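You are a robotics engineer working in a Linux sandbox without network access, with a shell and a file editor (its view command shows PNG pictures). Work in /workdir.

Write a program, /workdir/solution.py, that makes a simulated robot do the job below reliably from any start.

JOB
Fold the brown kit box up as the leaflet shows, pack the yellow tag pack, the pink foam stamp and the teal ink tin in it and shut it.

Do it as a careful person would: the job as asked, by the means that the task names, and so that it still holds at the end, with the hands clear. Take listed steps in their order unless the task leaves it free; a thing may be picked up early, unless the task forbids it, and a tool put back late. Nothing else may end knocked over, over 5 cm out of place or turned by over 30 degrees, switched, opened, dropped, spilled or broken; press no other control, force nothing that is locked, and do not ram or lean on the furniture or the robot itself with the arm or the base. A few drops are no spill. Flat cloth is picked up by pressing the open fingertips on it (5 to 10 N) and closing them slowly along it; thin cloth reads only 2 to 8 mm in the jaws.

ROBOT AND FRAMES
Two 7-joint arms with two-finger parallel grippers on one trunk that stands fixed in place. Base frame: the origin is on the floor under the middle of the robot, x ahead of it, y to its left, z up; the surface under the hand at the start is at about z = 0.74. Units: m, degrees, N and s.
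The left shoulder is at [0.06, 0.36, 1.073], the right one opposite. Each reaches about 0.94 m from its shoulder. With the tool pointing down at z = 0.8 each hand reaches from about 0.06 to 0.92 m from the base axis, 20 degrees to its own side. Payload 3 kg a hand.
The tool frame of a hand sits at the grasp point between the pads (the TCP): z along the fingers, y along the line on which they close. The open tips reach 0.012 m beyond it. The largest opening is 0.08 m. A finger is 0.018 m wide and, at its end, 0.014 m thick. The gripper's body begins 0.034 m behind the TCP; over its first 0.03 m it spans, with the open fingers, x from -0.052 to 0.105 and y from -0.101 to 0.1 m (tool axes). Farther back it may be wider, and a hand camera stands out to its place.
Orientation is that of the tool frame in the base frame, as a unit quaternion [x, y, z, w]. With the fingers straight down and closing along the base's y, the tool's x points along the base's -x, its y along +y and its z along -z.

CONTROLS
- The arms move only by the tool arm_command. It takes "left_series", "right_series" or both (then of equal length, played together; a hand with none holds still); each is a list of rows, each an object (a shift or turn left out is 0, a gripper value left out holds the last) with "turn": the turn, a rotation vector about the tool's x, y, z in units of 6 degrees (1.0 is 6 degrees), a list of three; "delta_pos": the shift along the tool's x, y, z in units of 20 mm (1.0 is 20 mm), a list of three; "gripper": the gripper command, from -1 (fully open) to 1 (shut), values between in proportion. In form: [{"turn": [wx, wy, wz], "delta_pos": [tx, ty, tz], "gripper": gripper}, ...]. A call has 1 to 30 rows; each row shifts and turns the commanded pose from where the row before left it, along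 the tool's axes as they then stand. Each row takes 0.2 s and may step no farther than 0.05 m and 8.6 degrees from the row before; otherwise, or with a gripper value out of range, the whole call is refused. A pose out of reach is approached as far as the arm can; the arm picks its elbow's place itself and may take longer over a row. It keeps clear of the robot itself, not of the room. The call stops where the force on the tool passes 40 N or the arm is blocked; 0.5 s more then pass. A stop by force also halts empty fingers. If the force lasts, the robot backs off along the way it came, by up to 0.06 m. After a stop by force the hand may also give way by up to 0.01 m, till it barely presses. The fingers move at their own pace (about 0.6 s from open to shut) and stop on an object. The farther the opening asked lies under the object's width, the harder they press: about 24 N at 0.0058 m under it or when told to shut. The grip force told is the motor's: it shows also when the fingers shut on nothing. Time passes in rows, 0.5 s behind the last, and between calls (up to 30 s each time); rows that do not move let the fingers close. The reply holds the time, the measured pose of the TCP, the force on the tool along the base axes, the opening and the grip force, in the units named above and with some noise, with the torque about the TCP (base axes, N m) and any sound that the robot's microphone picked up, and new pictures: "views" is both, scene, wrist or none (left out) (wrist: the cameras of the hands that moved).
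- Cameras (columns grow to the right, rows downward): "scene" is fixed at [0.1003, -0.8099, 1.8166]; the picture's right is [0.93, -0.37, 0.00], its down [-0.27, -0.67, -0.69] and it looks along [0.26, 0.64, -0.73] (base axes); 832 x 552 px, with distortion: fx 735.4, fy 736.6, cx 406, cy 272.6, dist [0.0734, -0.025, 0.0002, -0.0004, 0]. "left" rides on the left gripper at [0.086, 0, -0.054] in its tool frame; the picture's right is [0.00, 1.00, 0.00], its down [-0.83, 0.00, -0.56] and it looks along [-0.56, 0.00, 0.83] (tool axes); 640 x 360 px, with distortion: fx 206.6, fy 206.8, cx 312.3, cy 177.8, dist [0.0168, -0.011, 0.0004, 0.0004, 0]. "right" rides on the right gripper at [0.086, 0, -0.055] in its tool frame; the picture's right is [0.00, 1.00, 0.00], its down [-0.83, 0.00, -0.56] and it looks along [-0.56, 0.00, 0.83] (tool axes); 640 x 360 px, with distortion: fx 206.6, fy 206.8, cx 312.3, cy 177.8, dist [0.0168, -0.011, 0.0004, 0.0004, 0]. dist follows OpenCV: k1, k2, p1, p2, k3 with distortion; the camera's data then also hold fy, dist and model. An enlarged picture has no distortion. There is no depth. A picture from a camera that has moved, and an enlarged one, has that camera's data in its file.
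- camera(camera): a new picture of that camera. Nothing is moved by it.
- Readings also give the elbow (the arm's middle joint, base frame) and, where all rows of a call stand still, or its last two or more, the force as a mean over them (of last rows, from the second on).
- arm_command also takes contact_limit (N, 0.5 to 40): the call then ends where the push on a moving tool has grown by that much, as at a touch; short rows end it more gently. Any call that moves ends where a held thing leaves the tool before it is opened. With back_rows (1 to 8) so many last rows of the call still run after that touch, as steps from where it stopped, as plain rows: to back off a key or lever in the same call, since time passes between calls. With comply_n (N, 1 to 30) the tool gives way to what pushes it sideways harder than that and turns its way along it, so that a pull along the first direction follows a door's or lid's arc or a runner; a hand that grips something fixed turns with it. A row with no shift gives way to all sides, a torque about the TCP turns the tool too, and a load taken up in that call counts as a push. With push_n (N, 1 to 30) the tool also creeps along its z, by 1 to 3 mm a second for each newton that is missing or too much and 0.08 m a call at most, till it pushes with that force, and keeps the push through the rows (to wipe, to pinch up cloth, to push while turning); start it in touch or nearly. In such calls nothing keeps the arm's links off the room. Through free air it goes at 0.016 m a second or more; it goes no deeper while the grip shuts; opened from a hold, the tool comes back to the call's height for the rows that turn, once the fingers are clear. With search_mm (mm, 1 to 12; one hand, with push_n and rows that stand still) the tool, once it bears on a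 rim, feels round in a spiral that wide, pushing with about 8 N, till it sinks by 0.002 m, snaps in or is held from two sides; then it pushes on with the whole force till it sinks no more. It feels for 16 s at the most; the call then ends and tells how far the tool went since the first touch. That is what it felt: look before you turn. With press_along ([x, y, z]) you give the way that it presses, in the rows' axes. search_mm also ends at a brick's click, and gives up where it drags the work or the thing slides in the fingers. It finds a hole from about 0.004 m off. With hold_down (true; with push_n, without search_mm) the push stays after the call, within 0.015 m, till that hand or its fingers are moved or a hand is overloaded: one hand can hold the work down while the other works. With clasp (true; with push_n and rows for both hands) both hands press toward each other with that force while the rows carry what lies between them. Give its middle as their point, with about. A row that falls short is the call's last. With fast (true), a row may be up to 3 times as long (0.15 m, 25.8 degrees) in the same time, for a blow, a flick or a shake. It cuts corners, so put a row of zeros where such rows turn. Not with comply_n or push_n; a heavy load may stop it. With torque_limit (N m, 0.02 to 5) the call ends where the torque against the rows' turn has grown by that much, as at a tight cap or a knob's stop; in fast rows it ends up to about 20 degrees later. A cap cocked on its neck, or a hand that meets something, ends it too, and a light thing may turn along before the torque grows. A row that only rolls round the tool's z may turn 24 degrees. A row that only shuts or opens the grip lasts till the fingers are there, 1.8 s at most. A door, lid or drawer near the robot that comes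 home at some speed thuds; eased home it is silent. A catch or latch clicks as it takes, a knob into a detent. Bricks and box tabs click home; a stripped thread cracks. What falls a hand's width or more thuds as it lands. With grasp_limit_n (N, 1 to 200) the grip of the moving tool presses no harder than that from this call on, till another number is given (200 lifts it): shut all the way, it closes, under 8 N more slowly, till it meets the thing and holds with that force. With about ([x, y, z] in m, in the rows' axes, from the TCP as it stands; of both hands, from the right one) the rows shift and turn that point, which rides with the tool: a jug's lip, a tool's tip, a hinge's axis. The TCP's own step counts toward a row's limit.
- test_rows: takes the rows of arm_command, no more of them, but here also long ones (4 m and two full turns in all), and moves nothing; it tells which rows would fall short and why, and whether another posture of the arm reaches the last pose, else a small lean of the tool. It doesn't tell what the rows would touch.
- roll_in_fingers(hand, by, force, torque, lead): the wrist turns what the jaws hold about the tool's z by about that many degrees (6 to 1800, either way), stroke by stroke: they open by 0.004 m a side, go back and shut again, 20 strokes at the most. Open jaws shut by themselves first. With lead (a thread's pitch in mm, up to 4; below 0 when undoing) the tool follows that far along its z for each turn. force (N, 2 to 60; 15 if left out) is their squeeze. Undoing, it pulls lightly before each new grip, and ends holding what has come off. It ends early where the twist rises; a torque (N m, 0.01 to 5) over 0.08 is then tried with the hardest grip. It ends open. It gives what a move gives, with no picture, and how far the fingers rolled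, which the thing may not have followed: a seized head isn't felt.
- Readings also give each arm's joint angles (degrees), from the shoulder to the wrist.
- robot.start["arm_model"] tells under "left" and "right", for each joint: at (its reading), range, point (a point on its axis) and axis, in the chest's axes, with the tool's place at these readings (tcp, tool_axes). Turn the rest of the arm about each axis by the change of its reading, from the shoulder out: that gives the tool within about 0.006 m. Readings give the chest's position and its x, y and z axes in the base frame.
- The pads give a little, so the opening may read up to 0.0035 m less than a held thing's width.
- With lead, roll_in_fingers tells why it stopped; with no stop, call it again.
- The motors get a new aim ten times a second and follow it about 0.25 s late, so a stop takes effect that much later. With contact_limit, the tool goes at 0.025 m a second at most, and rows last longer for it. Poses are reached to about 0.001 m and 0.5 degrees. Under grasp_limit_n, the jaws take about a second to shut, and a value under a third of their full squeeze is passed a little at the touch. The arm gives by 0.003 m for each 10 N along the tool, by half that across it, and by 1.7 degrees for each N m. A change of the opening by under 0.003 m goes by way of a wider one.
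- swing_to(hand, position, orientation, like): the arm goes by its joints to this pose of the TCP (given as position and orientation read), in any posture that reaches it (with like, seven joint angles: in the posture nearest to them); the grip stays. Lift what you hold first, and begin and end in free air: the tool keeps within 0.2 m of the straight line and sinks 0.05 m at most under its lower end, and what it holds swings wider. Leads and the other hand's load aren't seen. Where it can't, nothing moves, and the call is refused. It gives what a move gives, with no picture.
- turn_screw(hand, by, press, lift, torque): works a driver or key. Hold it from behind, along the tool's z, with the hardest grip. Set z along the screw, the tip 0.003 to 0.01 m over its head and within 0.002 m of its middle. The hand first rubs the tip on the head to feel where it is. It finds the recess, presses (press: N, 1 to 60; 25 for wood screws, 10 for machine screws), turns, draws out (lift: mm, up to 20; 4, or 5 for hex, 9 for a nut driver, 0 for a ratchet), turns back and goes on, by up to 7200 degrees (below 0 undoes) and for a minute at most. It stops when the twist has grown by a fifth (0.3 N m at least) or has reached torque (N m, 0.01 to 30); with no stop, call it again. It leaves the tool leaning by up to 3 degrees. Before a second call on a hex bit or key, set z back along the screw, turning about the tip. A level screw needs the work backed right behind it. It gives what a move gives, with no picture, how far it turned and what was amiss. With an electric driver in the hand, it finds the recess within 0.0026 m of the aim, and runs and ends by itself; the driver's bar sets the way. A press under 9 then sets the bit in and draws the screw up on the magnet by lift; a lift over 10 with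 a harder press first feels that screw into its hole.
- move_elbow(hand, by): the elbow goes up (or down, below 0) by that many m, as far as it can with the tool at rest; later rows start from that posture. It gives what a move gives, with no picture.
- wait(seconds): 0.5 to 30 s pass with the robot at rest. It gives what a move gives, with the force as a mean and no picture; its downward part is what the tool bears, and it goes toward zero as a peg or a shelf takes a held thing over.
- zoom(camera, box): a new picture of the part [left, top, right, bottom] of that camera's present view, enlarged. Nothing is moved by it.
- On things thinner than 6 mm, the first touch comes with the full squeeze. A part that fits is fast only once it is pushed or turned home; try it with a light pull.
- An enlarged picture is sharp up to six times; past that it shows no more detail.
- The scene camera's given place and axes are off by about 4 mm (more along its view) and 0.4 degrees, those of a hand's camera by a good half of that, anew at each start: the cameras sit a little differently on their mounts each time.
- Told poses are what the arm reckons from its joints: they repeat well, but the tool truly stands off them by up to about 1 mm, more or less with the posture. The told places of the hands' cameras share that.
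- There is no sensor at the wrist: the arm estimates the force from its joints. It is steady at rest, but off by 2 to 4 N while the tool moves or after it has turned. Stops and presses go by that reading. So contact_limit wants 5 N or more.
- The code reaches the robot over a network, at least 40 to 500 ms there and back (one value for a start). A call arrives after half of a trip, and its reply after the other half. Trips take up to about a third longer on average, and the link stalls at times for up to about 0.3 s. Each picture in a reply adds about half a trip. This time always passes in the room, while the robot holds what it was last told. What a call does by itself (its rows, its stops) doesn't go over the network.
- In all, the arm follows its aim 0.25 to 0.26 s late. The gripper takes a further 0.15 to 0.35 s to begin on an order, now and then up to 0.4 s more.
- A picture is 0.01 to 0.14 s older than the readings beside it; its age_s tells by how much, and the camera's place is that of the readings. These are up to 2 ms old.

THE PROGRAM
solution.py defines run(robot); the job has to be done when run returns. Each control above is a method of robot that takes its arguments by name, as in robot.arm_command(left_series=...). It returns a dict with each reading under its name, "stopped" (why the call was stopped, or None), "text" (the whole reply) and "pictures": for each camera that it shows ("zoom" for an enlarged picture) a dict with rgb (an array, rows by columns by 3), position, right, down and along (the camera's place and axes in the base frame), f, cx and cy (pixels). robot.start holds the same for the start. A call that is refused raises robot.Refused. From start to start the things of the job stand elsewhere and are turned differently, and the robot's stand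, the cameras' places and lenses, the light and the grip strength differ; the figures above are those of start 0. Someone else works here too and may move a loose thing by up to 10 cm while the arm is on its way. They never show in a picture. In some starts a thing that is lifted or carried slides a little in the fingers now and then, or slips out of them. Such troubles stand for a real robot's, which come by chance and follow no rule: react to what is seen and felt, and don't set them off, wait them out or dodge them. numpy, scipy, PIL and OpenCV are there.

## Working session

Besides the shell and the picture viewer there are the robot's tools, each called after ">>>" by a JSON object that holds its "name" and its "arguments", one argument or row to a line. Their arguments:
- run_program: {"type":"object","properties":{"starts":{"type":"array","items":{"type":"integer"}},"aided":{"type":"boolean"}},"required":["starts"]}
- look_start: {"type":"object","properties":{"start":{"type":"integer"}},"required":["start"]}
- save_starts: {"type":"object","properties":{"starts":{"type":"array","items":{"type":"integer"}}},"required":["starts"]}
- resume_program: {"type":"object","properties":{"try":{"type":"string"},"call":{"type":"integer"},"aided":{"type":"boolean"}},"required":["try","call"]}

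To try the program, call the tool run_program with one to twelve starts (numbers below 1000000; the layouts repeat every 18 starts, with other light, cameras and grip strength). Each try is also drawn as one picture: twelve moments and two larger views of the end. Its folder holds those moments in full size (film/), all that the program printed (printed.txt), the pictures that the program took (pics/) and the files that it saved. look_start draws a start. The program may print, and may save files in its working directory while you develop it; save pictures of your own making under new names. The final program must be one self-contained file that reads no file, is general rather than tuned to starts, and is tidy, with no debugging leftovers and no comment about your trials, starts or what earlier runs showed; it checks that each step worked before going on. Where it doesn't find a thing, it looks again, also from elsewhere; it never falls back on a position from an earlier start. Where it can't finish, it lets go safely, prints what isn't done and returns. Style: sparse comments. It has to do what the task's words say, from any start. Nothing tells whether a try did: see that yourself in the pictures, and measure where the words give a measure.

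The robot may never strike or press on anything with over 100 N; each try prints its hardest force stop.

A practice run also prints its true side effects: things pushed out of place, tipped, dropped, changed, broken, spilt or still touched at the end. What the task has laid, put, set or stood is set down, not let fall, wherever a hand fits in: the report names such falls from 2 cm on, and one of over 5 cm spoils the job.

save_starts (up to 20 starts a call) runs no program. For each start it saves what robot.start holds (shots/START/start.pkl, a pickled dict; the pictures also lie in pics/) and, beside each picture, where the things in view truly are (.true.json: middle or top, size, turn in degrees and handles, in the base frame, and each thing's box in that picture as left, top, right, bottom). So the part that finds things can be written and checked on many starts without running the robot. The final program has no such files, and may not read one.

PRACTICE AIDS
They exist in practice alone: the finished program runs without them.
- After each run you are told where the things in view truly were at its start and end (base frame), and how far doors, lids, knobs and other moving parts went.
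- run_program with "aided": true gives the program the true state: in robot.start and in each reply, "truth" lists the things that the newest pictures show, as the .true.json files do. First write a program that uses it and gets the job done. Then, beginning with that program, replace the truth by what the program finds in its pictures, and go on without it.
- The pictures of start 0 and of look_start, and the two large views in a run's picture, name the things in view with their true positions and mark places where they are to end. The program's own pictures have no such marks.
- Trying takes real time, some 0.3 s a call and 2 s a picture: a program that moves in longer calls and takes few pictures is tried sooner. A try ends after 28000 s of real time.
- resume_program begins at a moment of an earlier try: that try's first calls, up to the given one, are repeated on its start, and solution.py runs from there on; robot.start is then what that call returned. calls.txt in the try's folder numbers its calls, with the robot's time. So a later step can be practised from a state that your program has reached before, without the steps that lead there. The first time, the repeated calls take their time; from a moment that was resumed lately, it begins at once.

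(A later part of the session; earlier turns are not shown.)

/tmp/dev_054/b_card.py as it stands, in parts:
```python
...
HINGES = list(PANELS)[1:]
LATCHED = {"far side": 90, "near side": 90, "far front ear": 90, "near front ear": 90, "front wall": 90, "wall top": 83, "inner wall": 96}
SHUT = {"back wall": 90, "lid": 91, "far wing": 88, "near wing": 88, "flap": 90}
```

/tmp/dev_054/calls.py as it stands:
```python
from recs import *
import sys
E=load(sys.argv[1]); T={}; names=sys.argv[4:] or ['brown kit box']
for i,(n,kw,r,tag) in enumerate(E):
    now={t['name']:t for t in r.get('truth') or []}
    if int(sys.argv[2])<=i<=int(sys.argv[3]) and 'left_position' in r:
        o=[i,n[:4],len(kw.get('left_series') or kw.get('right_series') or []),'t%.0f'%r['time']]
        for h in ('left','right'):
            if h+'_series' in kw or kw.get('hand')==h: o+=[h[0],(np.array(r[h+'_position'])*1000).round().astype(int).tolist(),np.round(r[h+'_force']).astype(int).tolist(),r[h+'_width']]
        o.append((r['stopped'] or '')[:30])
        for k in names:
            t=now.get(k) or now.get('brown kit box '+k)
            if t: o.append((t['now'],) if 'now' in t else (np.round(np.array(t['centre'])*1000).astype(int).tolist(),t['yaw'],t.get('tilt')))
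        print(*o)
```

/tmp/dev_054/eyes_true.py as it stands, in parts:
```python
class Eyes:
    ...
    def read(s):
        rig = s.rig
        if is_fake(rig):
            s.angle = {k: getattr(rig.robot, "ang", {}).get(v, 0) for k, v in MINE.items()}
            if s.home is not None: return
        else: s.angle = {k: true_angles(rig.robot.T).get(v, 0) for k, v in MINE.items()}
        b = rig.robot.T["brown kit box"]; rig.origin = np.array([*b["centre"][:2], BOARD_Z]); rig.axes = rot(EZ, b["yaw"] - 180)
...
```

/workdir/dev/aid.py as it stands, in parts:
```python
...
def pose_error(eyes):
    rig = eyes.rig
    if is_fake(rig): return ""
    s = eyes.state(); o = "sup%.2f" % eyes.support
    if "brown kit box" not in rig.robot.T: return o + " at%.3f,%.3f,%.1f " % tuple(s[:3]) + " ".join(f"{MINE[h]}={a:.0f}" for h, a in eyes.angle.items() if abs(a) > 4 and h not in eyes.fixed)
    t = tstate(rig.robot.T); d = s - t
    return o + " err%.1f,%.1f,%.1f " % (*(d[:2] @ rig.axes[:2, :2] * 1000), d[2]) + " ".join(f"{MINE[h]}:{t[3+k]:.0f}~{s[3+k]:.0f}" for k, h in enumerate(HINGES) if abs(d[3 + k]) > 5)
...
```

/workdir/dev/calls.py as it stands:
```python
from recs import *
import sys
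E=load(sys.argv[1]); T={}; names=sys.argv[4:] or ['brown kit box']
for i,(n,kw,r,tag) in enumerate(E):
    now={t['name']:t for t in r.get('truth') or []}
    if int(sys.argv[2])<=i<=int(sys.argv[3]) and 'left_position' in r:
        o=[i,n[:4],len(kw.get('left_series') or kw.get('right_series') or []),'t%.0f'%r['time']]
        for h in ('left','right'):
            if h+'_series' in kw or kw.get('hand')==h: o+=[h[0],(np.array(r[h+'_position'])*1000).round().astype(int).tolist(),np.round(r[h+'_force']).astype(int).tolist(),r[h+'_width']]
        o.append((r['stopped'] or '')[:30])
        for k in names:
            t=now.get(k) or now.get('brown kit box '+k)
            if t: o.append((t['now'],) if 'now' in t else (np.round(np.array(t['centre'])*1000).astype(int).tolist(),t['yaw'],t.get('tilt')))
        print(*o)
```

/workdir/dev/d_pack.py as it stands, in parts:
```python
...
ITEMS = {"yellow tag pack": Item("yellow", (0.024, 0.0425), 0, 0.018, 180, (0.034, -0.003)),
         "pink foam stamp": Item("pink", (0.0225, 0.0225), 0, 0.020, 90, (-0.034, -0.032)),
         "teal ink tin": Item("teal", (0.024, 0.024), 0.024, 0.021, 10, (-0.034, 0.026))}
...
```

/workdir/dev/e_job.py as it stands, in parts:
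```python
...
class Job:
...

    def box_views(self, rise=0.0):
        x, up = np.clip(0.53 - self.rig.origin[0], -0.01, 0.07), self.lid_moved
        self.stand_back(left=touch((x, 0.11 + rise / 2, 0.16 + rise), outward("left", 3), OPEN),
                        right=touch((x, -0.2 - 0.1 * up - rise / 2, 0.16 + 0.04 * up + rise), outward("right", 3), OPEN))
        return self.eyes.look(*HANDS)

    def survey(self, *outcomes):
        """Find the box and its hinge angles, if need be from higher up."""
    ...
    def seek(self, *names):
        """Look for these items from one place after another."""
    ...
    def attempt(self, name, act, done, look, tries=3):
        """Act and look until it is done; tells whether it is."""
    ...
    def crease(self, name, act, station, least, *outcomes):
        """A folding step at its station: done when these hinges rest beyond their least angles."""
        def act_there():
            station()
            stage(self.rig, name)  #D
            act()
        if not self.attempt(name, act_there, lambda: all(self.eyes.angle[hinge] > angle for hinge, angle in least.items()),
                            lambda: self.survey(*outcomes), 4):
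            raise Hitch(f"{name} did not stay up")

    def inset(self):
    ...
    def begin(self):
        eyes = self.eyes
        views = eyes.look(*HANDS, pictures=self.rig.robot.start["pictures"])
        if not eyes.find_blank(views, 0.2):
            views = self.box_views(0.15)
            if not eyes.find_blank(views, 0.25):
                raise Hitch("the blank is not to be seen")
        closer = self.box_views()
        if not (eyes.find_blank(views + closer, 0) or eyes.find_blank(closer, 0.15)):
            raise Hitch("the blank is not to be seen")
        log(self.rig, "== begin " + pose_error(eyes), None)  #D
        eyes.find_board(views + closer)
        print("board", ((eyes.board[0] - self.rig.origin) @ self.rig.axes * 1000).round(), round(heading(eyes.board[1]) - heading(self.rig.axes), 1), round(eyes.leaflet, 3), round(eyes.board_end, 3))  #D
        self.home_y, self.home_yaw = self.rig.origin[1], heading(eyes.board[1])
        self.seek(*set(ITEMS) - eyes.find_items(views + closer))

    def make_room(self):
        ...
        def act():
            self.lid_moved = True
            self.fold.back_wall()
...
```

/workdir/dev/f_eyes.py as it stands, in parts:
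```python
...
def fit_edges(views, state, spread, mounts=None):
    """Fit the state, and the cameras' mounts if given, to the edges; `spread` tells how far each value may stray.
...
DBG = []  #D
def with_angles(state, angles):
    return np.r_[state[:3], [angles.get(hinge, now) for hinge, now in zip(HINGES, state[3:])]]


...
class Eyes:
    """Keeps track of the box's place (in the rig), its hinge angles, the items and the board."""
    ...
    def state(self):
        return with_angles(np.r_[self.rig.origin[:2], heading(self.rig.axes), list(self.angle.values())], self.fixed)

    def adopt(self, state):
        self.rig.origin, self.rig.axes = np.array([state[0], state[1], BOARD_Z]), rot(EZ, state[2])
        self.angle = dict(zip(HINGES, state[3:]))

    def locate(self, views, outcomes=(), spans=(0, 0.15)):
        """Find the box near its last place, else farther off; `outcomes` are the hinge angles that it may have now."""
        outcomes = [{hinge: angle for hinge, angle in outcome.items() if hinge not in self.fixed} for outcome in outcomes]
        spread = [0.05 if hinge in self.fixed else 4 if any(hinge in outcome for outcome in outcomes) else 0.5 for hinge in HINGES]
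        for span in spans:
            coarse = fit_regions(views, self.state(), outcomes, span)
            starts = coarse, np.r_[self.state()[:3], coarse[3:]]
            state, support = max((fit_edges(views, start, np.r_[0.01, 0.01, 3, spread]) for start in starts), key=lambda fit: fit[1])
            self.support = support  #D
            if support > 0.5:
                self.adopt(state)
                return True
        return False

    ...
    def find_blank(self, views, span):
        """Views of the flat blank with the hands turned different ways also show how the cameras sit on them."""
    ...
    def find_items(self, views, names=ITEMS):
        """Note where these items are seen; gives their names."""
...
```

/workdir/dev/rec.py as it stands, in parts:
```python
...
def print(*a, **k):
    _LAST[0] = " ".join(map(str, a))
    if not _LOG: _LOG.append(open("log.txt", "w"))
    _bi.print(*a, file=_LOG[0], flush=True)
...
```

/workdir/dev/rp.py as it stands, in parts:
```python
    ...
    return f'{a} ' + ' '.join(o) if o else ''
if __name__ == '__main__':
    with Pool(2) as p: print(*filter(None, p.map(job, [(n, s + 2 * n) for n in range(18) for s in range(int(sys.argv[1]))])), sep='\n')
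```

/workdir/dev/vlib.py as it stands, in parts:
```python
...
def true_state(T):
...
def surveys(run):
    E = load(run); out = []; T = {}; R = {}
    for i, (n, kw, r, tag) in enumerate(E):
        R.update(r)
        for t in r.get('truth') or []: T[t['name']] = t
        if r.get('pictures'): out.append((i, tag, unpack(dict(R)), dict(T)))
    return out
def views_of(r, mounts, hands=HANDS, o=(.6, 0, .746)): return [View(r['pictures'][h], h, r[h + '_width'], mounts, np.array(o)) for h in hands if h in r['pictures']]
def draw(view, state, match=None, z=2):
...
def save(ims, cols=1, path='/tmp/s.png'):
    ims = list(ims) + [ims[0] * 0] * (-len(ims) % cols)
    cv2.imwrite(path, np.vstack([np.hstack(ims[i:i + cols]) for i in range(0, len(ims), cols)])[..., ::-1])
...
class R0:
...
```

```bash
cd /workdir/dev; cat aid.py eyes_fake.py rec.py recs.py; cat mka.sh mk.sh
```

```text
# ---- development aids
np.set_printoptions(precision=4, suppress=True, linewidth=200)
SHORT = {"left side": "Ls", "right side": "Rs", "left front ear": "Lfe", "right front ear": "Rfe", "front wall": "Fw", "wall top": "Wt", "inner wall": "Iw",
         "left back ear": "Lbe", "right back ear": "Rbe", "back wall": "Bw", "lid": "Lid", "left lid wing": "Lw", "right lid wing": "Rw", "lid flap": "Fl"}
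MINE = {"far side": "Ls", "near side": "Rs", "far front ear": "Lfe", "near front ear": "Rfe", "front wall": "Fw", "wall top": "Wt", "inner wall": "Iw",
        "far back ear": "Lbe", "near back ear": "Rbe", "back wall": "Bw", "lid": "Lid", "far wing": "Lw", "near wing": "Rw", "flap": "Fl"}
AFTER = {"far side": dict(Ls=85), "near side": dict(Rs=85), "front ears": dict(Lfe=84, Rfe=84), "front wall": dict(Fw=90, Wt=90, Iw=90, Ls=90, Rs=90), "back ears": dict(Lbe=90, Rbe=90),
         "far wing": dict(Lw=54), "near wing": dict(Rw=54), "flap": dict(Fl=42), "flap crease": dict(Fl=90), "back wall": dict(Bw=41, Lid=10), "shut": dict(Bw=90, Lid=90, Lw=88, Rw=88, Fl=90)}
def is_fake(rig): return getattr(rig.robot, "fake", False) is True
def true_angles(T): return {v: T["brown kit box " + k]["now"] for k, v in SHORT.items() if "brown kit box " + k in T}
def angles(r):
    T = {t["name"]: t for t in (r.get("truth") or [])}; b = T.get("brown kit box")
    return " ".join(f"{k}={v:.0f}" for k, v in true_angles(T).items()) + (f" box={b['centre'][:2]} yaw={b['yaw']}" if b else "")
def stage(rig, name, **ang):
    _TAG[0] = name
    if is_fake(rig): rig.robot.tag = name; rig.robot.rig = rig; rig.robot.ang = {**getattr(rig.robot, "ang", {}), **ang}
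def log(rig, tag, names):
    if is_fake(rig): return
    T = rig.robot.T; A = true_angles(T); b = T.get("brown kit box"); o = [rig.robot.i, tag]
    if names is not None: o += [h[0] + str((rig.measured(h).tip * 1000).round().astype(int).tolist()).replace(" ", "") + "F" + str(rig.force(h).round().astype(int).tolist()).replace(" ", "") for h in HANDS]
    else: o.append("t=%.0f" % rig.reply["time"])
    o += [f"{k}={v:.0f}" for k, v in A.items() if (names is None and abs(v) > 2 and k not in ('Ls Rs Lfe Rfe Fw Wt Iw'.split() if A.get('Fw', 0) > 85 else [])) or (names and k in names.split())]
    if b: o += ["d" + str((rig.axes.T @ (np.array(b["centre"]) - rig.origin) * 1000).round().astype(int).tolist()).replace(" ", ""), "%.0f" % ((b["yaw"] - heading(rig.axes)) % 360 - 180)]
    print(*o, "sw%d,%d" % (rig.swivel("left"), rig.swivel("right")))
def held(rig, name):
    if is_fake(rig) or name not in rig.robot.T: return ""
    p, R = rig.tcp("left"); t = rig.robot.T[name]
    return ((np.array(t["centre"]) - p - TIP * R[:, 2]) @ R * 1000).round(1), round((t["yaw"] - heading(R) + 45) % 90 - 45), t["tilt"]
def tstate(T):
    A = true_angles(T); b = T['brown kit box']; st = np.array([*b['centre'][:2], (b['yaw'] % 360) - 180] + [A.get(MINE[h], 0) for h in HINGES], float)
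    name = {v: k for k, v in SHORT.items()}; ref = {}
    for i, h in enumerate(HINGES):
        t = T.get('brown kit box ' + name[MINE[h]]); p = PANELS[h]
        if t is not None and 'ear' not in h and 'wing' not in h: ref[i + 1] = (p.outward * p.crease, np.array(t['pivot']))
    def err(x):
        F = fold_up(np.r_[x, st[3:]]); return np.concatenate([(F[k][0] @ a + F[k][1] - b_)[:2] for k, (a, b_) in ref.items()] + [x[:2] - st[:2], [(x[2] - st[2]) * .001]])
    st[:3] = least_squares(err, st[:3], loss="soft_l1", f_scale=.001).x
    return st
def pose_error(eyes):
    rig = eyes.rig
    if is_fake(rig): return ""
    s = eyes.state(); o = "sup%.2f" % eyes.support
    if "brown kit box" not in rig.robot.T: return o + " at%.3f,%.3f,%.1f " % tuple(s[:3]) + " ".join(f"{MINE[h]}={a:.0f}" for h, a in eyes.angle.items() if abs(a) > 4 and h not in eyes.fixed)
    t = tstate(rig.robot.T); d = s - t
    return o + " err%.1f,%.1f,%.1f " % (*(d[:2] @ rig.axes[:2, :2] * 1000), d[2]) + " ".join(f"{MINE[h]}:{t[3+k]:.0f}~{s[3+k]:.0f}" for k, h in enumerate(HINGES) if abs(d[3 + k]) > 5)
def item_error(eyes, name):
    if is_fake(eyes.rig): return ""
    t = eyes.rig.robot.T.get(name); (p, yaw), k = eyes.items[name], ITEMS[name].symmetry
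    return "sc%.2f " % eyes.scores[name] + ("err%.0f,%.0f,%.0f,%.0f" % (*((p + ITEMS[name].height / 2 * EZ - t["centre"]) * 1000), (yaw - t["yaw"] + k / 2) % k - k / 2) if t else "at%.3f,%.3f" % tuple(p[:2]))

_Eyes = Eyes
class FakeEyes(_Eyes):
    support = 1
    def look(s, *hands, pictures=None): return [0] * len(hands)
    def find_blank(s, views, span):
        b = s.rig.robot.T["brown kit box"]; s.adopt(np.r_[b["centre"][:2], b["yaw"] % 360 - 180, np.zeros(14)]); return True
    def find_board(s, views): s.board, s.leaflet = (s.rig.origin - .18 * s.rig.axes[:, 0], s.rig.axes.copy()), .347
    def locate(s, views, outcomes=(), spans=0): s.angle = {k: getattr(s.rig.robot, "ang", {}).get(v, 0) for k, v in MINE.items()}; return True
    def follow(s, *a): pass
    def find_items(s, views, names=ITEMS):
        rig = s.rig
        for k in ITEMS: s.items.setdefault(k, (np.array([*rig.robot.T[k]["centre"][:2], BOARD_Z]), rig.robot.T[k]["yaw"]))
        if getattr(rig.robot, "put", None) is not None:
            k = min(s.items, key=lambda k: np.linalg.norm(s.items[k][0][:2] - rig.robot.got[:2])); s.items[k] = (np.array([*rig.robot.put[:2], BOARD_Z]), heading(rig.axes)); rig.robot.put = None
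        return set(ITEMS)
def Eyes(rig): return FakeEyes(rig) if is_fake(rig) else _Eyes(rig)

# ---- development harness: records every call; replays a recording up to the moment a resumed try begins
import pickle as _pk, builtins as _bi, os as _os, traceback as _tb
_LOG = []
_LAST = [""]
def print(*a, **k):
    _LAST[0] = " ".join(map(str, a))
    if not _LOG: _LOG.append(open("log.txt", "w"))
    _bi.print(*a, file=_LOG[0], flush=True)
def _pack(r):
    r = dict(r); r["pictures"] = {k: {**p, "rgb": cv2.imencode(".png", p["rgb"], [cv2.IMWRITE_PNG_COMPRESSION, 1])[1]} for k, p in (r.get("pictures") or {}).items()}; return r
def _unpack(r):
    r = dict(r); r["pictures"] = {k: {**p, "rgb": cv2.imdecode(p["rgb"], 1)} for k, p in (r.get("pictures") or {}).items()}; return r
def _load(path):
    out = []
    with open(path, "rb") as f:
        while True:
            try: out.append(_pk.load(f))
            except EOFError: return out
class _Proxy:
    fake = False
    def __init__(s, robot):
        s.robot = robot; s.Refused = robot.Refused; s.f = open("rec.pkl", "wb"); s.old = []; s.i = 0; s.start = robot.start; s.T = {}
        if robot.start["time"] > 0:
            old = _load(f"/workdir/runs/{_FROM}/rec.pkl")
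            k = min(range(len(old)), key=lambda i: abs(old[i][2].get("time", -9) - robot.start["time"]))
            s.old = old[:k + 1]; s.start = _unpack(old[0][2]); _bi.print("replaying", k, "calls")
        s.keep(("start", {}, s.old[0][2] if s.old else _pack(s.start), None))
    def keep(s, e):
        _pk.dump(e, s.f); s.f.flush()
        for t in e[2].get("truth") or []: s.T[t["name"]] = t
    def __getattr__(s, name):
        def call(**kw):
            s.i += 1
            if s.i < len(s.old):
                e = s.old[s.i]
                if e[0] != name: raise SystemError(f"replay: call {s.i} was {e[0]}, now {name}")
                s.keep(e)
                if "refused" in e[2]: raise s.Refused(e[2]["refused"])
                return _unpack(e[2])
            if s.i == len(s.old): print("---- live from call", s.i)
            try: r = getattr(s.robot, name)(**kw)
            except s.Refused as e:
                s.keep((name, kw, {"refused": str(e)}, _TAG[0])); raise
            s.keep((name, kw, _pack(r), _TAG[0])); return r
        return call
_TAG = [None]
_run = run
def run(robot):
    if getattr(robot, "fake", False) is True: return _run(robot)
    P = _Proxy(robot)
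    try: _run(P)
    except Exception as e:
        print(_tb.format_exc()); _bi.print("FAILED", repr(e)[:200])
    _bi.print("END", _LAST[0][:90], _TAG[0], "call", P.i, angles({"truth": list(P.T.values())}))
import pickle, cv2, numpy as np
from scipy.spatial.transform import Rotation as Rot
def load(run):
    out = []
    with open(f'/workdir/runs/{run}/rec.pkl', 'rb') as f:
        while True:
            try: out.append(pickle.load(f))
            except EOFError: return out
def unpack(r):
    r = dict(r); r["pictures"] = {k: {**p, "rgb": cv2.imdecode(p["rgb"], 1)} for k, p in (r.get("pictures") or {}).items()}; return r
def aims(E):
    """commanded poses after each call"""
    H = ('left', 'right'); P = {h: (np.array(E[0][2][h + '_position']), Rot.from_quat(E[0][2][h + '_orientation']).as_matrix()) for h in H}; out = []
    for name, kw, r, tag in E:
        if name == 'arm_command' and 'refused' not in r:
            for h in H:
                for row in kw.get(h + '_series') or []:
                    p, R = P[h]; P[h] = (p + R @ np.array(row.get('delta_pos', [0, 0, 0])) * .02, R @ Rot.from_rotvec(np.radians(np.array(row.get('turn', [0, 0, 0])) * 6)).as_matrix())
            if r['stopped'] or 'short by' in r['text']: P = {h: (np.array(r[h + '_position']), Rot.from_quat(r[h + '_orientation']).as_matrix()) for h in H}
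        out.append(dict(P))
    return out
#!/bin/bash
/workdir/dev/mk.sh a_base.py b_card.py c_steps.py d_pack.py f_eyes.py e_job.py aid.py eyes_fake.py "$@"
#!/bin/bash
# FROM=048_start3 mk.sh files...
cd /workdir/dev; (cat "$@"; echo "_FROM = '$FROM'"; cat rec.py) > ../solution.py; python3 -m py_compile ../solution.py
```

```bash
cd /workdir/dev; cat > vb.py <<'E'
"""survey bench: vb.py RUN...   SHOW=call draws; ONLY=tag filter"""
from vlib import *
import os, re
OUT = {"far side": [{"far side": 85, "far front ear": -12, "far back ear": -12}], "near side": [{"near side": 85, "near front ear": -12, "near back ear": -12}], "front ears": [{"far front ear": 86, "near front ear": 86}],
       "front wall": [LATCHED, {"front wall": 46, "wall top": 54, "inner wall": 58}], "back ears": [{"far back ear": 90, "near back ear": 90}], "far wing": [{"far wing": 54}], "near wing": [{"near wing": 54}],
       "flap": [{"flap": 41}], "flap crease": [{"flap": 90}], "back wall": [{"back wall": 42, "lid": 11}], "shut": [SHUT, {"back wall": 42, "lid": 11}, {"back wall": 70, "lid": 40}], "pack": [{"back wall": 42, "lid": 11}]}
def pairs(run):
    S = surveys(run); out = [S[0]]
    for a, b in zip(S[1:], S[2:] + [None]):
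        if len(a[2]['pictures']) == 2: out.append(a)
        elif b and b[0] == a[0] + 1 and 'left' in a[2]['pictures'] and 'right' in b[2]['pictures']:
            out.append((b[0], b[1], {**b[2], 'pictures': {**a[2]['pictures'], **b[2]['pictures']}}, b[3]))
    return out
if __name__ == '__main__':
  for run in sys.argv[1:]:
    S = pairs(run); rig = R0(); eyes = Eyes(rig); rig.robot = type('x', (), {'T': {}})()
    V = views_of(S[0][2], eyes.mounts); eyes.find_blank(V, .2); eyes.find_blank(V + views_of(S[1][2], eyes.mounts), 0); rig.robot.T = S[1][3]; print('==', run, pose_error(eyes)); prev = S[1]
    for i, tag, r, T in S[2:]:
        if tag is None: continue
        out = OUT.get(tag[:-1], []); before = true_state(prev[3]); prev = (i, tag, r, T)
        if tag in ('carry>', 'shove>'): before[:3] = true_state(T)[:3] + (.004, -.004, 2)
        eyes.adopt(before); eyes.fixed = LATCHED if before[3 + HINGES.index('front wall')] > 85 else {}
        if not re.search(os.environ.get('ONLY', ''), tag): continue
        rig.robot.T = T; V = views_of(r, eyes.mounts, o=rig.origin); t0 = time.time()
        ok = eyes.locate(V, out)
        print(i, tag, '' if ok else 'NOT FOUND', pose_error(eyes), '%.1fs' % (time.time() - t0))
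        if os.environ.get('SHOW') == str(i):
            save([draw(v, eyes.state(), mm) for v, mm in zip(V, DBG)] + [cv2.resize(np.uint8(np.dstack([v.card * 255] * 3)), None, fx=2, fy=2) for v in V], 2); sys.exit()
E
export OMP_NUM_THREADS=1; SHOW=39 ONLY='near side' python3 vb.py 057_start17
```

```text
== 057_start17 sup0.88 err0.0,0.4,-0.0 
39 near side>  sup0.77 err0.4,0.4,-0.1 Rs:86~69 Rfe:-13~-7 Rbe:-13~-6 1.5s
```

View /tmp/s.png

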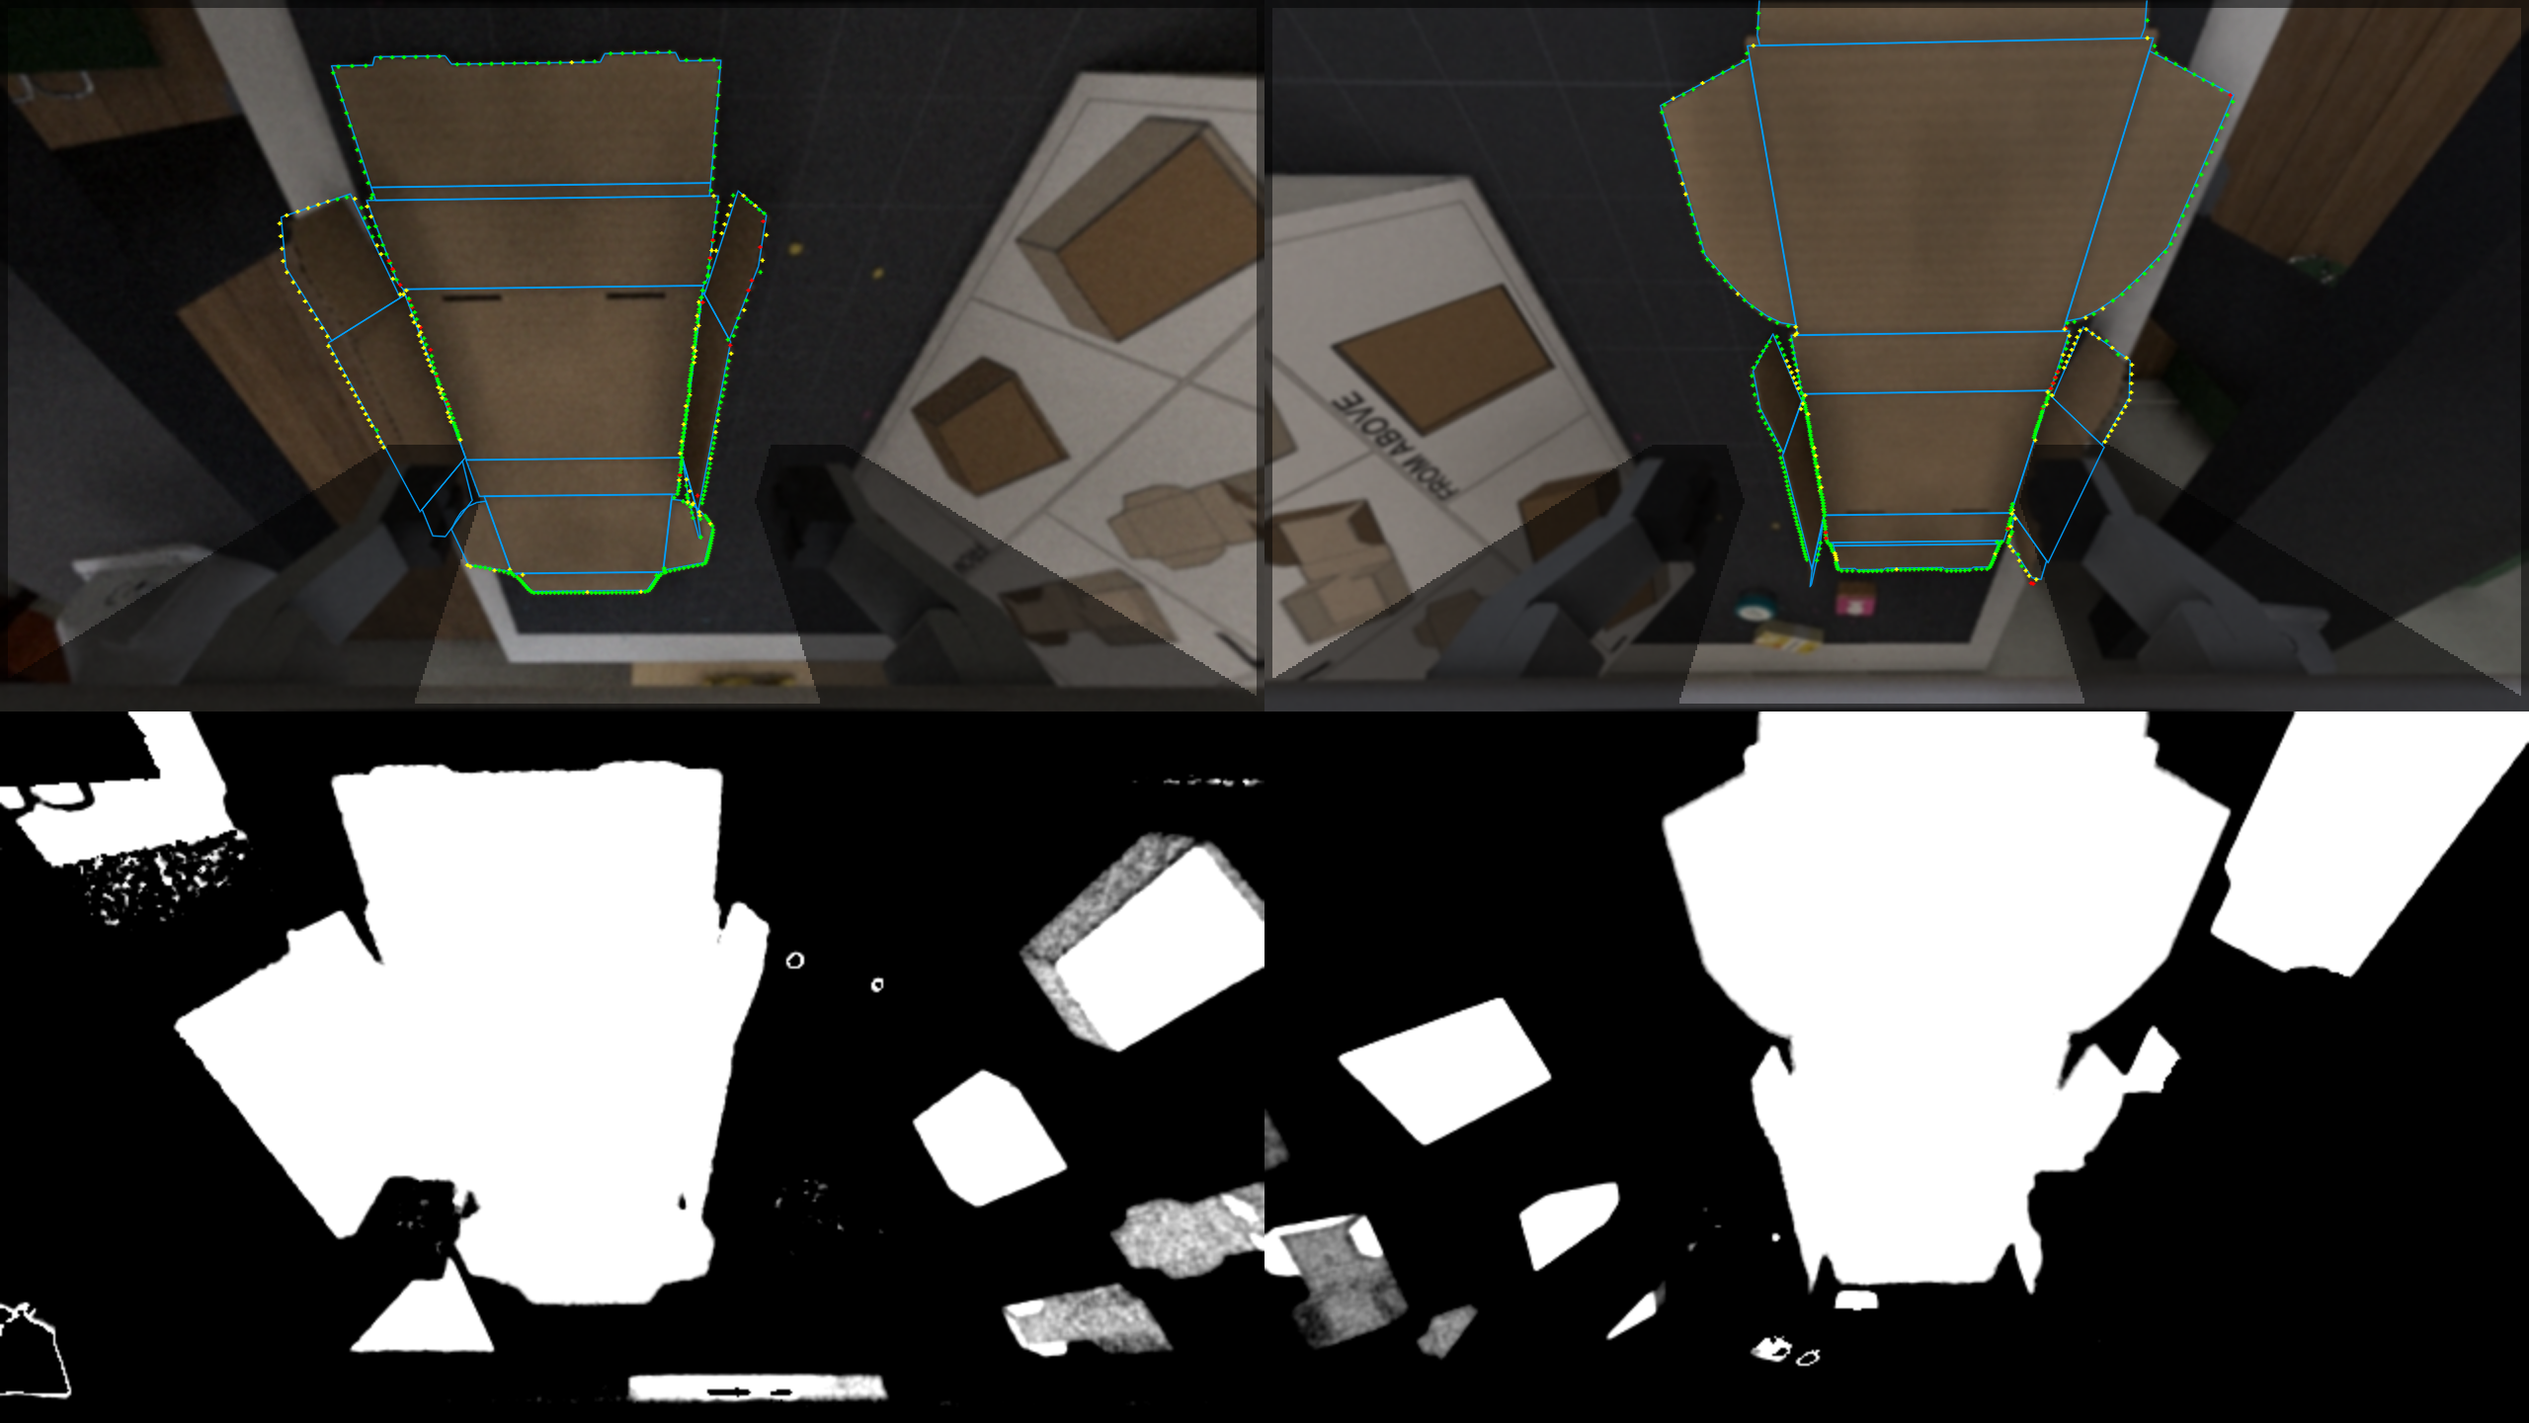

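```bash
cd /workdir/dev; export OMP_NUM_THREADS=1; python3 - <<'E'
import re
s=open('f_eyes.py').read()
s=s.replace("""            starts = coarse, np.r_[self.state()[:3], coarse[3:]]
            state, support = max((fit_edges(views, start, np.r_[0.01, 0.01, 3, spread]) for start in starts), key=lambda fit: fit[1])
""","""            starts = coarse, np.r_[self.state()[:3], coarse[3:]], *(with_angles(coarse, outcome) for outcome in outcomes)
            fits = [fit_edges(views, start, np.r_[0.01, 0.01, 3, spread]) for start in starts]
            self.fits = fits  #D
            state, support = max(fits, key=lambda fit: fit[1])
""")
open('f_eyes.py','w').write(s)
s=open('vb.py').read()
s=s.replace("""'%.1fs' % (time.time() - t0))""","""'%.1fs' % (time.time() - t0), *['%.2f%s' % (f[1], [int(f[0][3 + HINGES.index(h)]) for h in (out[0] if out and len(out[0]) < 4 else ())]) for f in eyes.fits])""")
open('vb.py','w').write(s)
E
ONLY='near side' python3 vb.py 057_start17 057_start9 057_start5 057_start3 057_start10; ls ../runs | tail -32 | tr '\n' ' '
```

```text
== 057_start17 sup0.88 err0.0,0.4,-0.0 
39 near side>  sup0.80 err0.4,0.4,-0.1  1.6s 0.77[68, -7, -6] 0.76[66, -7, -6] 0.80[85, -12, -11]
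51 near side>  sup0.75 err0.2,0.2,-0.1 Rfe:-26~-10 Rbe:-26~-13 1.3s 0.73[74, -27, -12] 0.74[75, -29, -13] 0.75[87, -10, -13]
62 near side>  sup0.79 err0.1,0.5,-0.1  1.0s 0.79[92, -27, -27] 0.79[92, -27, -27] 0.74[88, -11, -12]
74 near side>  sup0.80 err-0.1,0.3,0.1  1.0s 0.80[92, -29, -29] 0.80[92, -29, -29] 0.75[87, -11, -13]
== 057_start9 sup0.89 err-0.7,0.9,-0.0 
75 near side>  sup0.82 err-0.7,1.3,-0.1  1.6s 0.71[42, 18, 6] 0.73[42, 18, 7] 0.82[86, -11, -11]
87 near side>  sup0.79 err-0.7,1.0,0.1 Rbe:-23~-14 1.4s 0.71[60, -23, -15] 0.68[58, -23, -13] 0.79[87, -19, -14]
99 near side>  sup0.82 err-0.7,0.9,0.2  1.2s 0.82[91, -26, -26] 0.82[91, -26, -26] 0.77[87, -15, -15]
111 near side>  sup0.84 err-0.7,1.2,0.2  1.2s 0.84[91, -27, -27] 0.83[91, -27, -27] 0.73[87, -13, -14]
== 057_start5 sup0.87 err-0.6,0.1,-0.0 
40 near side>  sup0.81 err-0.4,0.5,0.0  1.5s 0.78[0, 0, 3] 0.81[0, 0, 3] 0.71[77, -9, -11]
51 near side>  sup0.81 err-0.6,0.1,-0.1  1.1s 0.81[86, -13, -13] 0.80[86, -13, -13] 0.81[86, -13, -13]
== 057_start3 sup0.92 err0.7,0.1,0.1 
40 near side>  sup0.81 err0.7,0.2,0.1  1.0s 0.81[86, -14, -15] 0.81[86, -14, -15] 0.81[86, -14, -15]
== 057_start10 sup0.87 err-0.9,1.2,0.1 
40 near side>  sup0.84 err-0.7,1.1,0.1  1.0s 0.84[85, -12, -13] 0.84[85, -12, -13] 0.84[85, -12, -13]
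050_start16 050_start2 050_start7 051_start0 051_start11 051_start14 051_start16 051_start2 051_start7 052_start0 052_start14 052_start16 052_start7 052_start8 054_start0 054_start14 054_start2 054_start7 054_start8 055_start1 055_start10 055_start13 055_start16 055_start2 055_start5 056_start5 057_start10 057_start16 057_start17 057_start3 057_start5 057_start9 
```

```bash
cd /workdir/dev; export OMP_NUM_THREADS=1; cut -c1-170 ../runs/057_start9/log.txt | sed -n 1,24p; python3 calls.py 057_start9 6 46 "teal ink tin" | cut -c1-150
```

```text
elbow right 17 35 [-51.  39.  66.]
6 == begin sup0.89 err-0.6,0.8,-0.0  t=9 d[1,-1,1] -0 sw8,35
board [-180.   -0.    0.] 0.0 0.349 0.437
plan teal ink tin room 9 az 102 [0.049 0.212 0.006] [0. 0.]
again sc0.92 err-1,2,0,-1 [ 1. 27.  0.]
plan teal ink tin room 9 az 102 [0.051 0.239 0.006] [0. 0.]
again sc0.90 err-1,1,0,-1 [ 0. -1.  0.]
plan teal ink tin room 9 az 102 [0.051 0.238 0.006] [0. 0.]
again sc0.83 err-1,3,0,-1 [-0.  2.  0.]
low [-1.  0. -1.]
item teal ink tin sc0.82 err0,0,0,1 [ 51. 270.   0.]
41 == park sup0.92 err-0.5,1.0,-0.1  t=58 d[1,-1,1] -0 sw0,35
45 pushed l[17,155,2]F[2,2,-2] r[60,-254,2]F[1,-1,0] d[-80,-6,2] -0 sw-6,20
elbow right 29 35 [-67.  35.  79.]
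51 == shove sup0.93 err-0.8,1.0,0.0  t=76 d[1,-1,2] -0 sw3,34
53 seesaw l[113,29,18]F[1,1,0] r[-85,-31,4]F[-2,-2,7] Ls=0 Rs=-9 d[0,-1,6] -0 sw14,31
55 hold l[102,31,15]F[6,1,-2] r[-84,-31,5]F[-7,-2,21] Ls=11 Rs=0 d[0,0,1] 1 sw14,36
MISS 57 left [4.  0.5 7.5] [ 4.  0. 10.]
57 top l[21,33,44]F[4,0,10] r[-84,-31,5]F[-7,-2,20] Ls=140 Rs=0 d[0,0,1] 1 sw14,36
64 == far side sup0.89 err-0.5,1.2,0.0  t=105 Ls=83 Lfe=-6 Lbe=-6 d[0,-1,2] 0 sw3,35
66 pin l[72,41,13]F[1,2,15] r[-113,-51,5]F[-1,-1,0] Ls=83 Rs=-0 d[0,-1,1] 0 sw14,30
67 45 l[74,42,13]F[4,1,13] r[-92,-51,44]F[-9,-3,-1] Ls=83 Rs=37 d[3,-1,1] 1 sw14,26
68 top l[74,42,13]F[5,2,13] r[-19,-51,40]F[-6,-4,16] Ls=83 Rs=143 d[4,-1,1] 1 sw14,27
75 == near side sup0.72 err-0.7,1.2,-0.1 Rs:85~42 Rfe:-11~10 Rbe:-11~-1 t=134 Ls=83 Rs=85 Lfe=-6 Rfe=-11 Lbe=-6 Rbe=-11 d[1,-1,1] -0 sw3,30
7 arm_ 1 t13 l [646, 59, 918] [-1, 1, 0] 0.08  ([711, 185, 756], -89.0, 0)
8 arm_ 1 t14 l [655, 59, 918] [-2, -1, -1] 0.08  ([711, 185, 756], -89.0, 0)
9 arm_ 1 t15 l [655, 59, 918] [-2, 0, 0] 0.0659  ([711, 185, 756], -89.0, 0)
10 swin 0 t17 l [692, 161, 894] [-2, 0, 0] 0.0659  ([711, 185, 756], -89.0, 0)
11 arm_ 3 t18 l [708, 160, 864] [-1, 1, 0] 0.0659  ([711, 185, 756], -89.0, 0)
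13 arm_ 1 t20 l [708, 160, 864] [-1, 1, 0] 0.0659  ([711, 185, 756], -89.0, 0)
14 arm_ 1 t21 l [693, 160, 864] [0, 0, 0] 0.0659  ([711, 185, 756], -89.0, 0)
15 arm_ 1 t22 l [692, 161, 888] [-2, -1, -1] 0.0659  ([711, 185, 756], -89.0, 0)
16 swin 0 t23 l [694, 188, 895] [0, -1, 1] 0.0659  ([711, 185, 756], -89.0, 0)
17 arm_ 3 t25 l [710, 188, 864] [-1, 1, 0] 0.0659  ([711, 185, 756], -89.0, 0)
19 arm_ 5 t27 l [710, 186, 789] [-1, 0, 0] 0.0659  ([711, 185, 756], -89.0, 0)
21 arm_ 5 t30 l [710, 186, 765] [0, 1, 0] 0.0659  ([711, 185, 756], -89.0, 0)
22 arm_ 4 t32 l [710, 186, 764] [1, 0, 0] 0.0458  ([711, 185, 757], -89.0, 0)
23 arm_ 4 t34 l [710, 186, 838] [1, 1, -1] 0.0458  ([711, 185, 830], -89.0, 0)
24 arm_ 1 t35 l [694, 187, 838] [0, 1, -1] 0.0458  ([694, 186, 831], -89.0, 0)
25 arm_ 3 t36 l [711, 219, 839] [0, 0, -1] 0.0458  ([711, 218, 831], -100.0, 0)
26 arm_ 13 t39 l [710, 218, 773] [0, 1, -1] 0.0458  ([711, 218, 766], -101.0, 0)
27 arm_ 2 t41 l [710, 219, 766] [-1, 0, -1] 0.0458  ([711, 218, 758], -101.0, 0)
28 arm_ 4 t43 l [710, 219, 766] [-1, 0, 0] 0.055  ([711, 218, 756], -101.0, 0)
29 arm_ 4 t44 l [711, 218, 846] [0, 0, 0] 0.055  ([711, 218, 756], -101.0, 0)
30 arm_ 1 t45 l [711, 218, 845] [0, 0, 0] 0.055  ([711, 218, 756], -101.0, 0)
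31 arm_ 1 t46 l [695, 219, 846] [1, 1, 0] 0.055  ([711, 218, 756], -101.0, 0)
32 arm_ 1 t47 l [695, 219, 845] [1, 0, -1] 0.055 r [636, -252, 918] [0, -1, -1] 0.08  ([711, 218, 756], -101.0, 0)
33 arm_ 6 t49 l [646, 60, 918] [2, 1, -1] 0.08 r [636, -250, 918] [0, -1, -1] 0.08  ([711, 218, 756], -101.0, 0)
36 arm_ 1 t52 l [646, 61, 918] [1, 1, -1] 0.08  ([711, 218, 756], -101.0, 0)
37 arm_ 8 t54 l [559, 325, 938] [1, 1, 1] 0.08  ([711, 218, 756], -101.0, 0)
39 arm_ 1 t56 l [559, 325, 938] [1, 1, 1] 0.08  ([711, 218, 756], -101.0, 0)
40 arm_ 5 t58 l [520, 198, 918] [0, 1, -1] 0.08  ([711, 218, 756], -101.0, 0)
42 arm_ 12 t62 l [759, 102, 860] [1, 0, 0] 0.0 r [790, -308, 860] [0, -2, 0] 0.0  ([711, 218, 756], -101.0, 0)
43 arm_ 3 t64 l [759, 102, 767] [2, 0, -1] 0.0 r [790, -308, 768] [0, -3, 0] 0.0  ([711, 218, 756], -101.0, 0)
44 arm_ 5 t66 l [759, 102, 760] [2, -1, 0] 0.0 r [790, -308, 761] [1, -3, -1] 0.0  ([711, 218, 756], -101.0, 0)
45 arm_ 11 t69 l [672, 105, 760] [2, 2, -2] 0.0 r [702, -305, 760] [1, -1, 0] 0.0  ([711, 218, 756], -101.0, 0)
46 arm_ 3 t70 l [679, 106, 859] [2, 1, -1] 0.0 r [709, -305, 860] [1, -2, 0] 0.0  ([711, 218, 756], -101.0, 0)
```

```bash
cd /workdir/dev; export OMP_NUM_THREADS=1; python3 - <<'E'
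s=open('e_job.py').read()
s=s.replace("""    def box_views(self, rise=0.0):
        x, up = np.clip(0.53 - self.rig.origin[0], -0.01, 0.07), self.lid_moved
""","""    def box_views(self, rise=0.0, nearer=0.0):
        x, up = np.clip(0.53 - self.rig.origin[0], -0.01, 0.07) - nearer, self.lid_moved
""")
s=s.replace("""            act()
        if not self.attempt(name, act_there, lambda: all(self.eyes.angle[hinge] > angle for hinge, angle in least.items()),
                            lambda: self.survey(*outcomes), 4):
""","""            act()

        def done():
            return all(self.eyes.angle[hinge] > angle for hinge, angle in least.items())

        def look():
            self.survey(*outcomes)
            if not done():
                self.eyes.locate(self.views + self.box_views(nearer=0.07), outcomes, (0,))
        if not self.attempt(name, act_there, done, look, 4):
""")
s=s.replace("""        self.seek(*set(ITEMS) - eyes.find_items(views + closer))
""","""        self.seek(*ITEMS)
""")
open('e_job.py','w').write(s)
E
cat all.py rp.py; ./mka.sh; python3 all.py 2>&1 | tail -30 | cut -c1-200
```

```text
import sys, scan, fake
from multiprocessing import Pool
def job(n):
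    st, t, q = fake.one(n); r = scan.margins(st)
    lf = min((d['leaf'][0], t + ':' + d['leaf'][1]) for t, d in st.items() if 'leaf' in d)
    return f"{n}: " + ', '.join(f"{m:.1f} {w}" for m, w in r[:5] if m < 1.0) + (f" leaf {lf}" if lf[0] < 12 else '')
if __name__ == '__main__':
    with Pool(2) as p: print(*p.map(job, [int(a) for a in sys.argv[1:]] or range(18)), sep='\n')
"""random item places + all seek poses in the kinematic stand-in"""
import sys, io, contextlib, scan
from fake import *
from multiprocessing import Pool
def job(a):
    n, seed = a; m = scan.mod(); f = Fake(n); rng = np.random.default_rng(seed); f.gaps = False
    with contextlib.redirect_stdout(io.StringIO()):
        j = m.Job(f); f.gaps = True; j.begin(); f.gaps = False
        if seed % 2:
            y = max(j.home_y - 0.14, -0.075); j.eyes.adopt(np.r_[j.handy_x(y, .182), y, 3, np.zeros(14)]); m.stage(j.rig, "pre", Ls=90, Rs=90, Fw=90, Wt=90, Iw=90, Bw=42, Lid=10); j.lid_moved = True; j.survey()
        f.gaps = True; out = []
        for k in m.ITEMS:
            p, yaw = j.eyes.items[k]; t = rng.uniform(0, 6.28); p = p + rng.uniform(0, .1) * np.array([np.cos(t), np.sin(t), 0]); p[1] = min(p[1], f.wall - .12); p[0] = np.clip(p[0], .38, .93); p[1] += .1 * (p[1] < f.c[1] + .27 and p[0] > f.c[0] + .08)
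            j.eyes.items[k] = p, rng.uniform(0, 360); out.append(p[:2].round(2).tolist())
            m.stage(j.rig, "pack"); j.packer.move(k, m.ITEMS[k].slot if seed % 2 else None); m.stage(j.rig, "pack>"); j.check_item(k)
            f.stats[k[0] + str(out[-1])] = f.stats.pop("pack")
        m.stage(j.rig, "seek"); j.eyes.find_items = lambda v: set()
        with contextlib.suppress(m.Hitch): j.seek("x")
        j.survey()
    o = []
    for tag, d in f.stats.items():
        for k, (v, e) in d.items():
            if k == 'wall' and v < 25 or k == 'leaf' and v < 10 or k[0] == 'J' and v < 6 or k[:3] == 'err' and v < -1 or k == 'arm' and v < 10: o.append(f'{tag}:{k}={v:.0f}{e}')
    return f'{a} ' + ' '.join(o) if o else ''
if __name__ == '__main__':
    with Pool(2) as p: print(*filter(None, p.map(job, [(n, s + 2 * n) for n in range(18) for s in range(int(sys.argv[1]))])), sep='\n')
0: 0.2 backwa:arm, 0.4 pack:wall, 0.7 backea:rq4 leaf (7, 'back ears:rbody')
1:  leaf (9, 'shove:rblock')
2: 0.3 backwa:arm, 0.6 pack:lq4, 0.7 backea:rq4 leaf (4, 'back ears:rbody')
3:  leaf (9, 'shove:rblock')
4:  leaf (8, 'front ears:lbody')
5:  leaf (9, 'shove:rblock')
6: 0.5 backwa:arm, 0.6 pack:wall, 0.9 pack:lq4 leaf (9, 'shove:rblock')
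7: 0.6 backwa:arm, 0.9 backea:rq4 leaf (9, 'shove:rblock')
8:  leaf (9, 'shove:rblock')
9: 0.8 start:wall leaf (9, 'shove:rblock')
10: 0.6 start:wall leaf (9, 'shove:rblock')
11:  leaf (9, 'shove:rblock')
12:  leaf (9, 'shove:rblock')
13: 0.3 backwa:arm leaf (9, 'shove:rblock')
14: 0.7 pack:wall leaf (9, 'shove:rblock')
15:  leaf (9, 'shove:rblock')
16:  leaf (9, 'shove:rblock')
17: 0.8 start:wall leaf (5, 'back ears:rbody')
```

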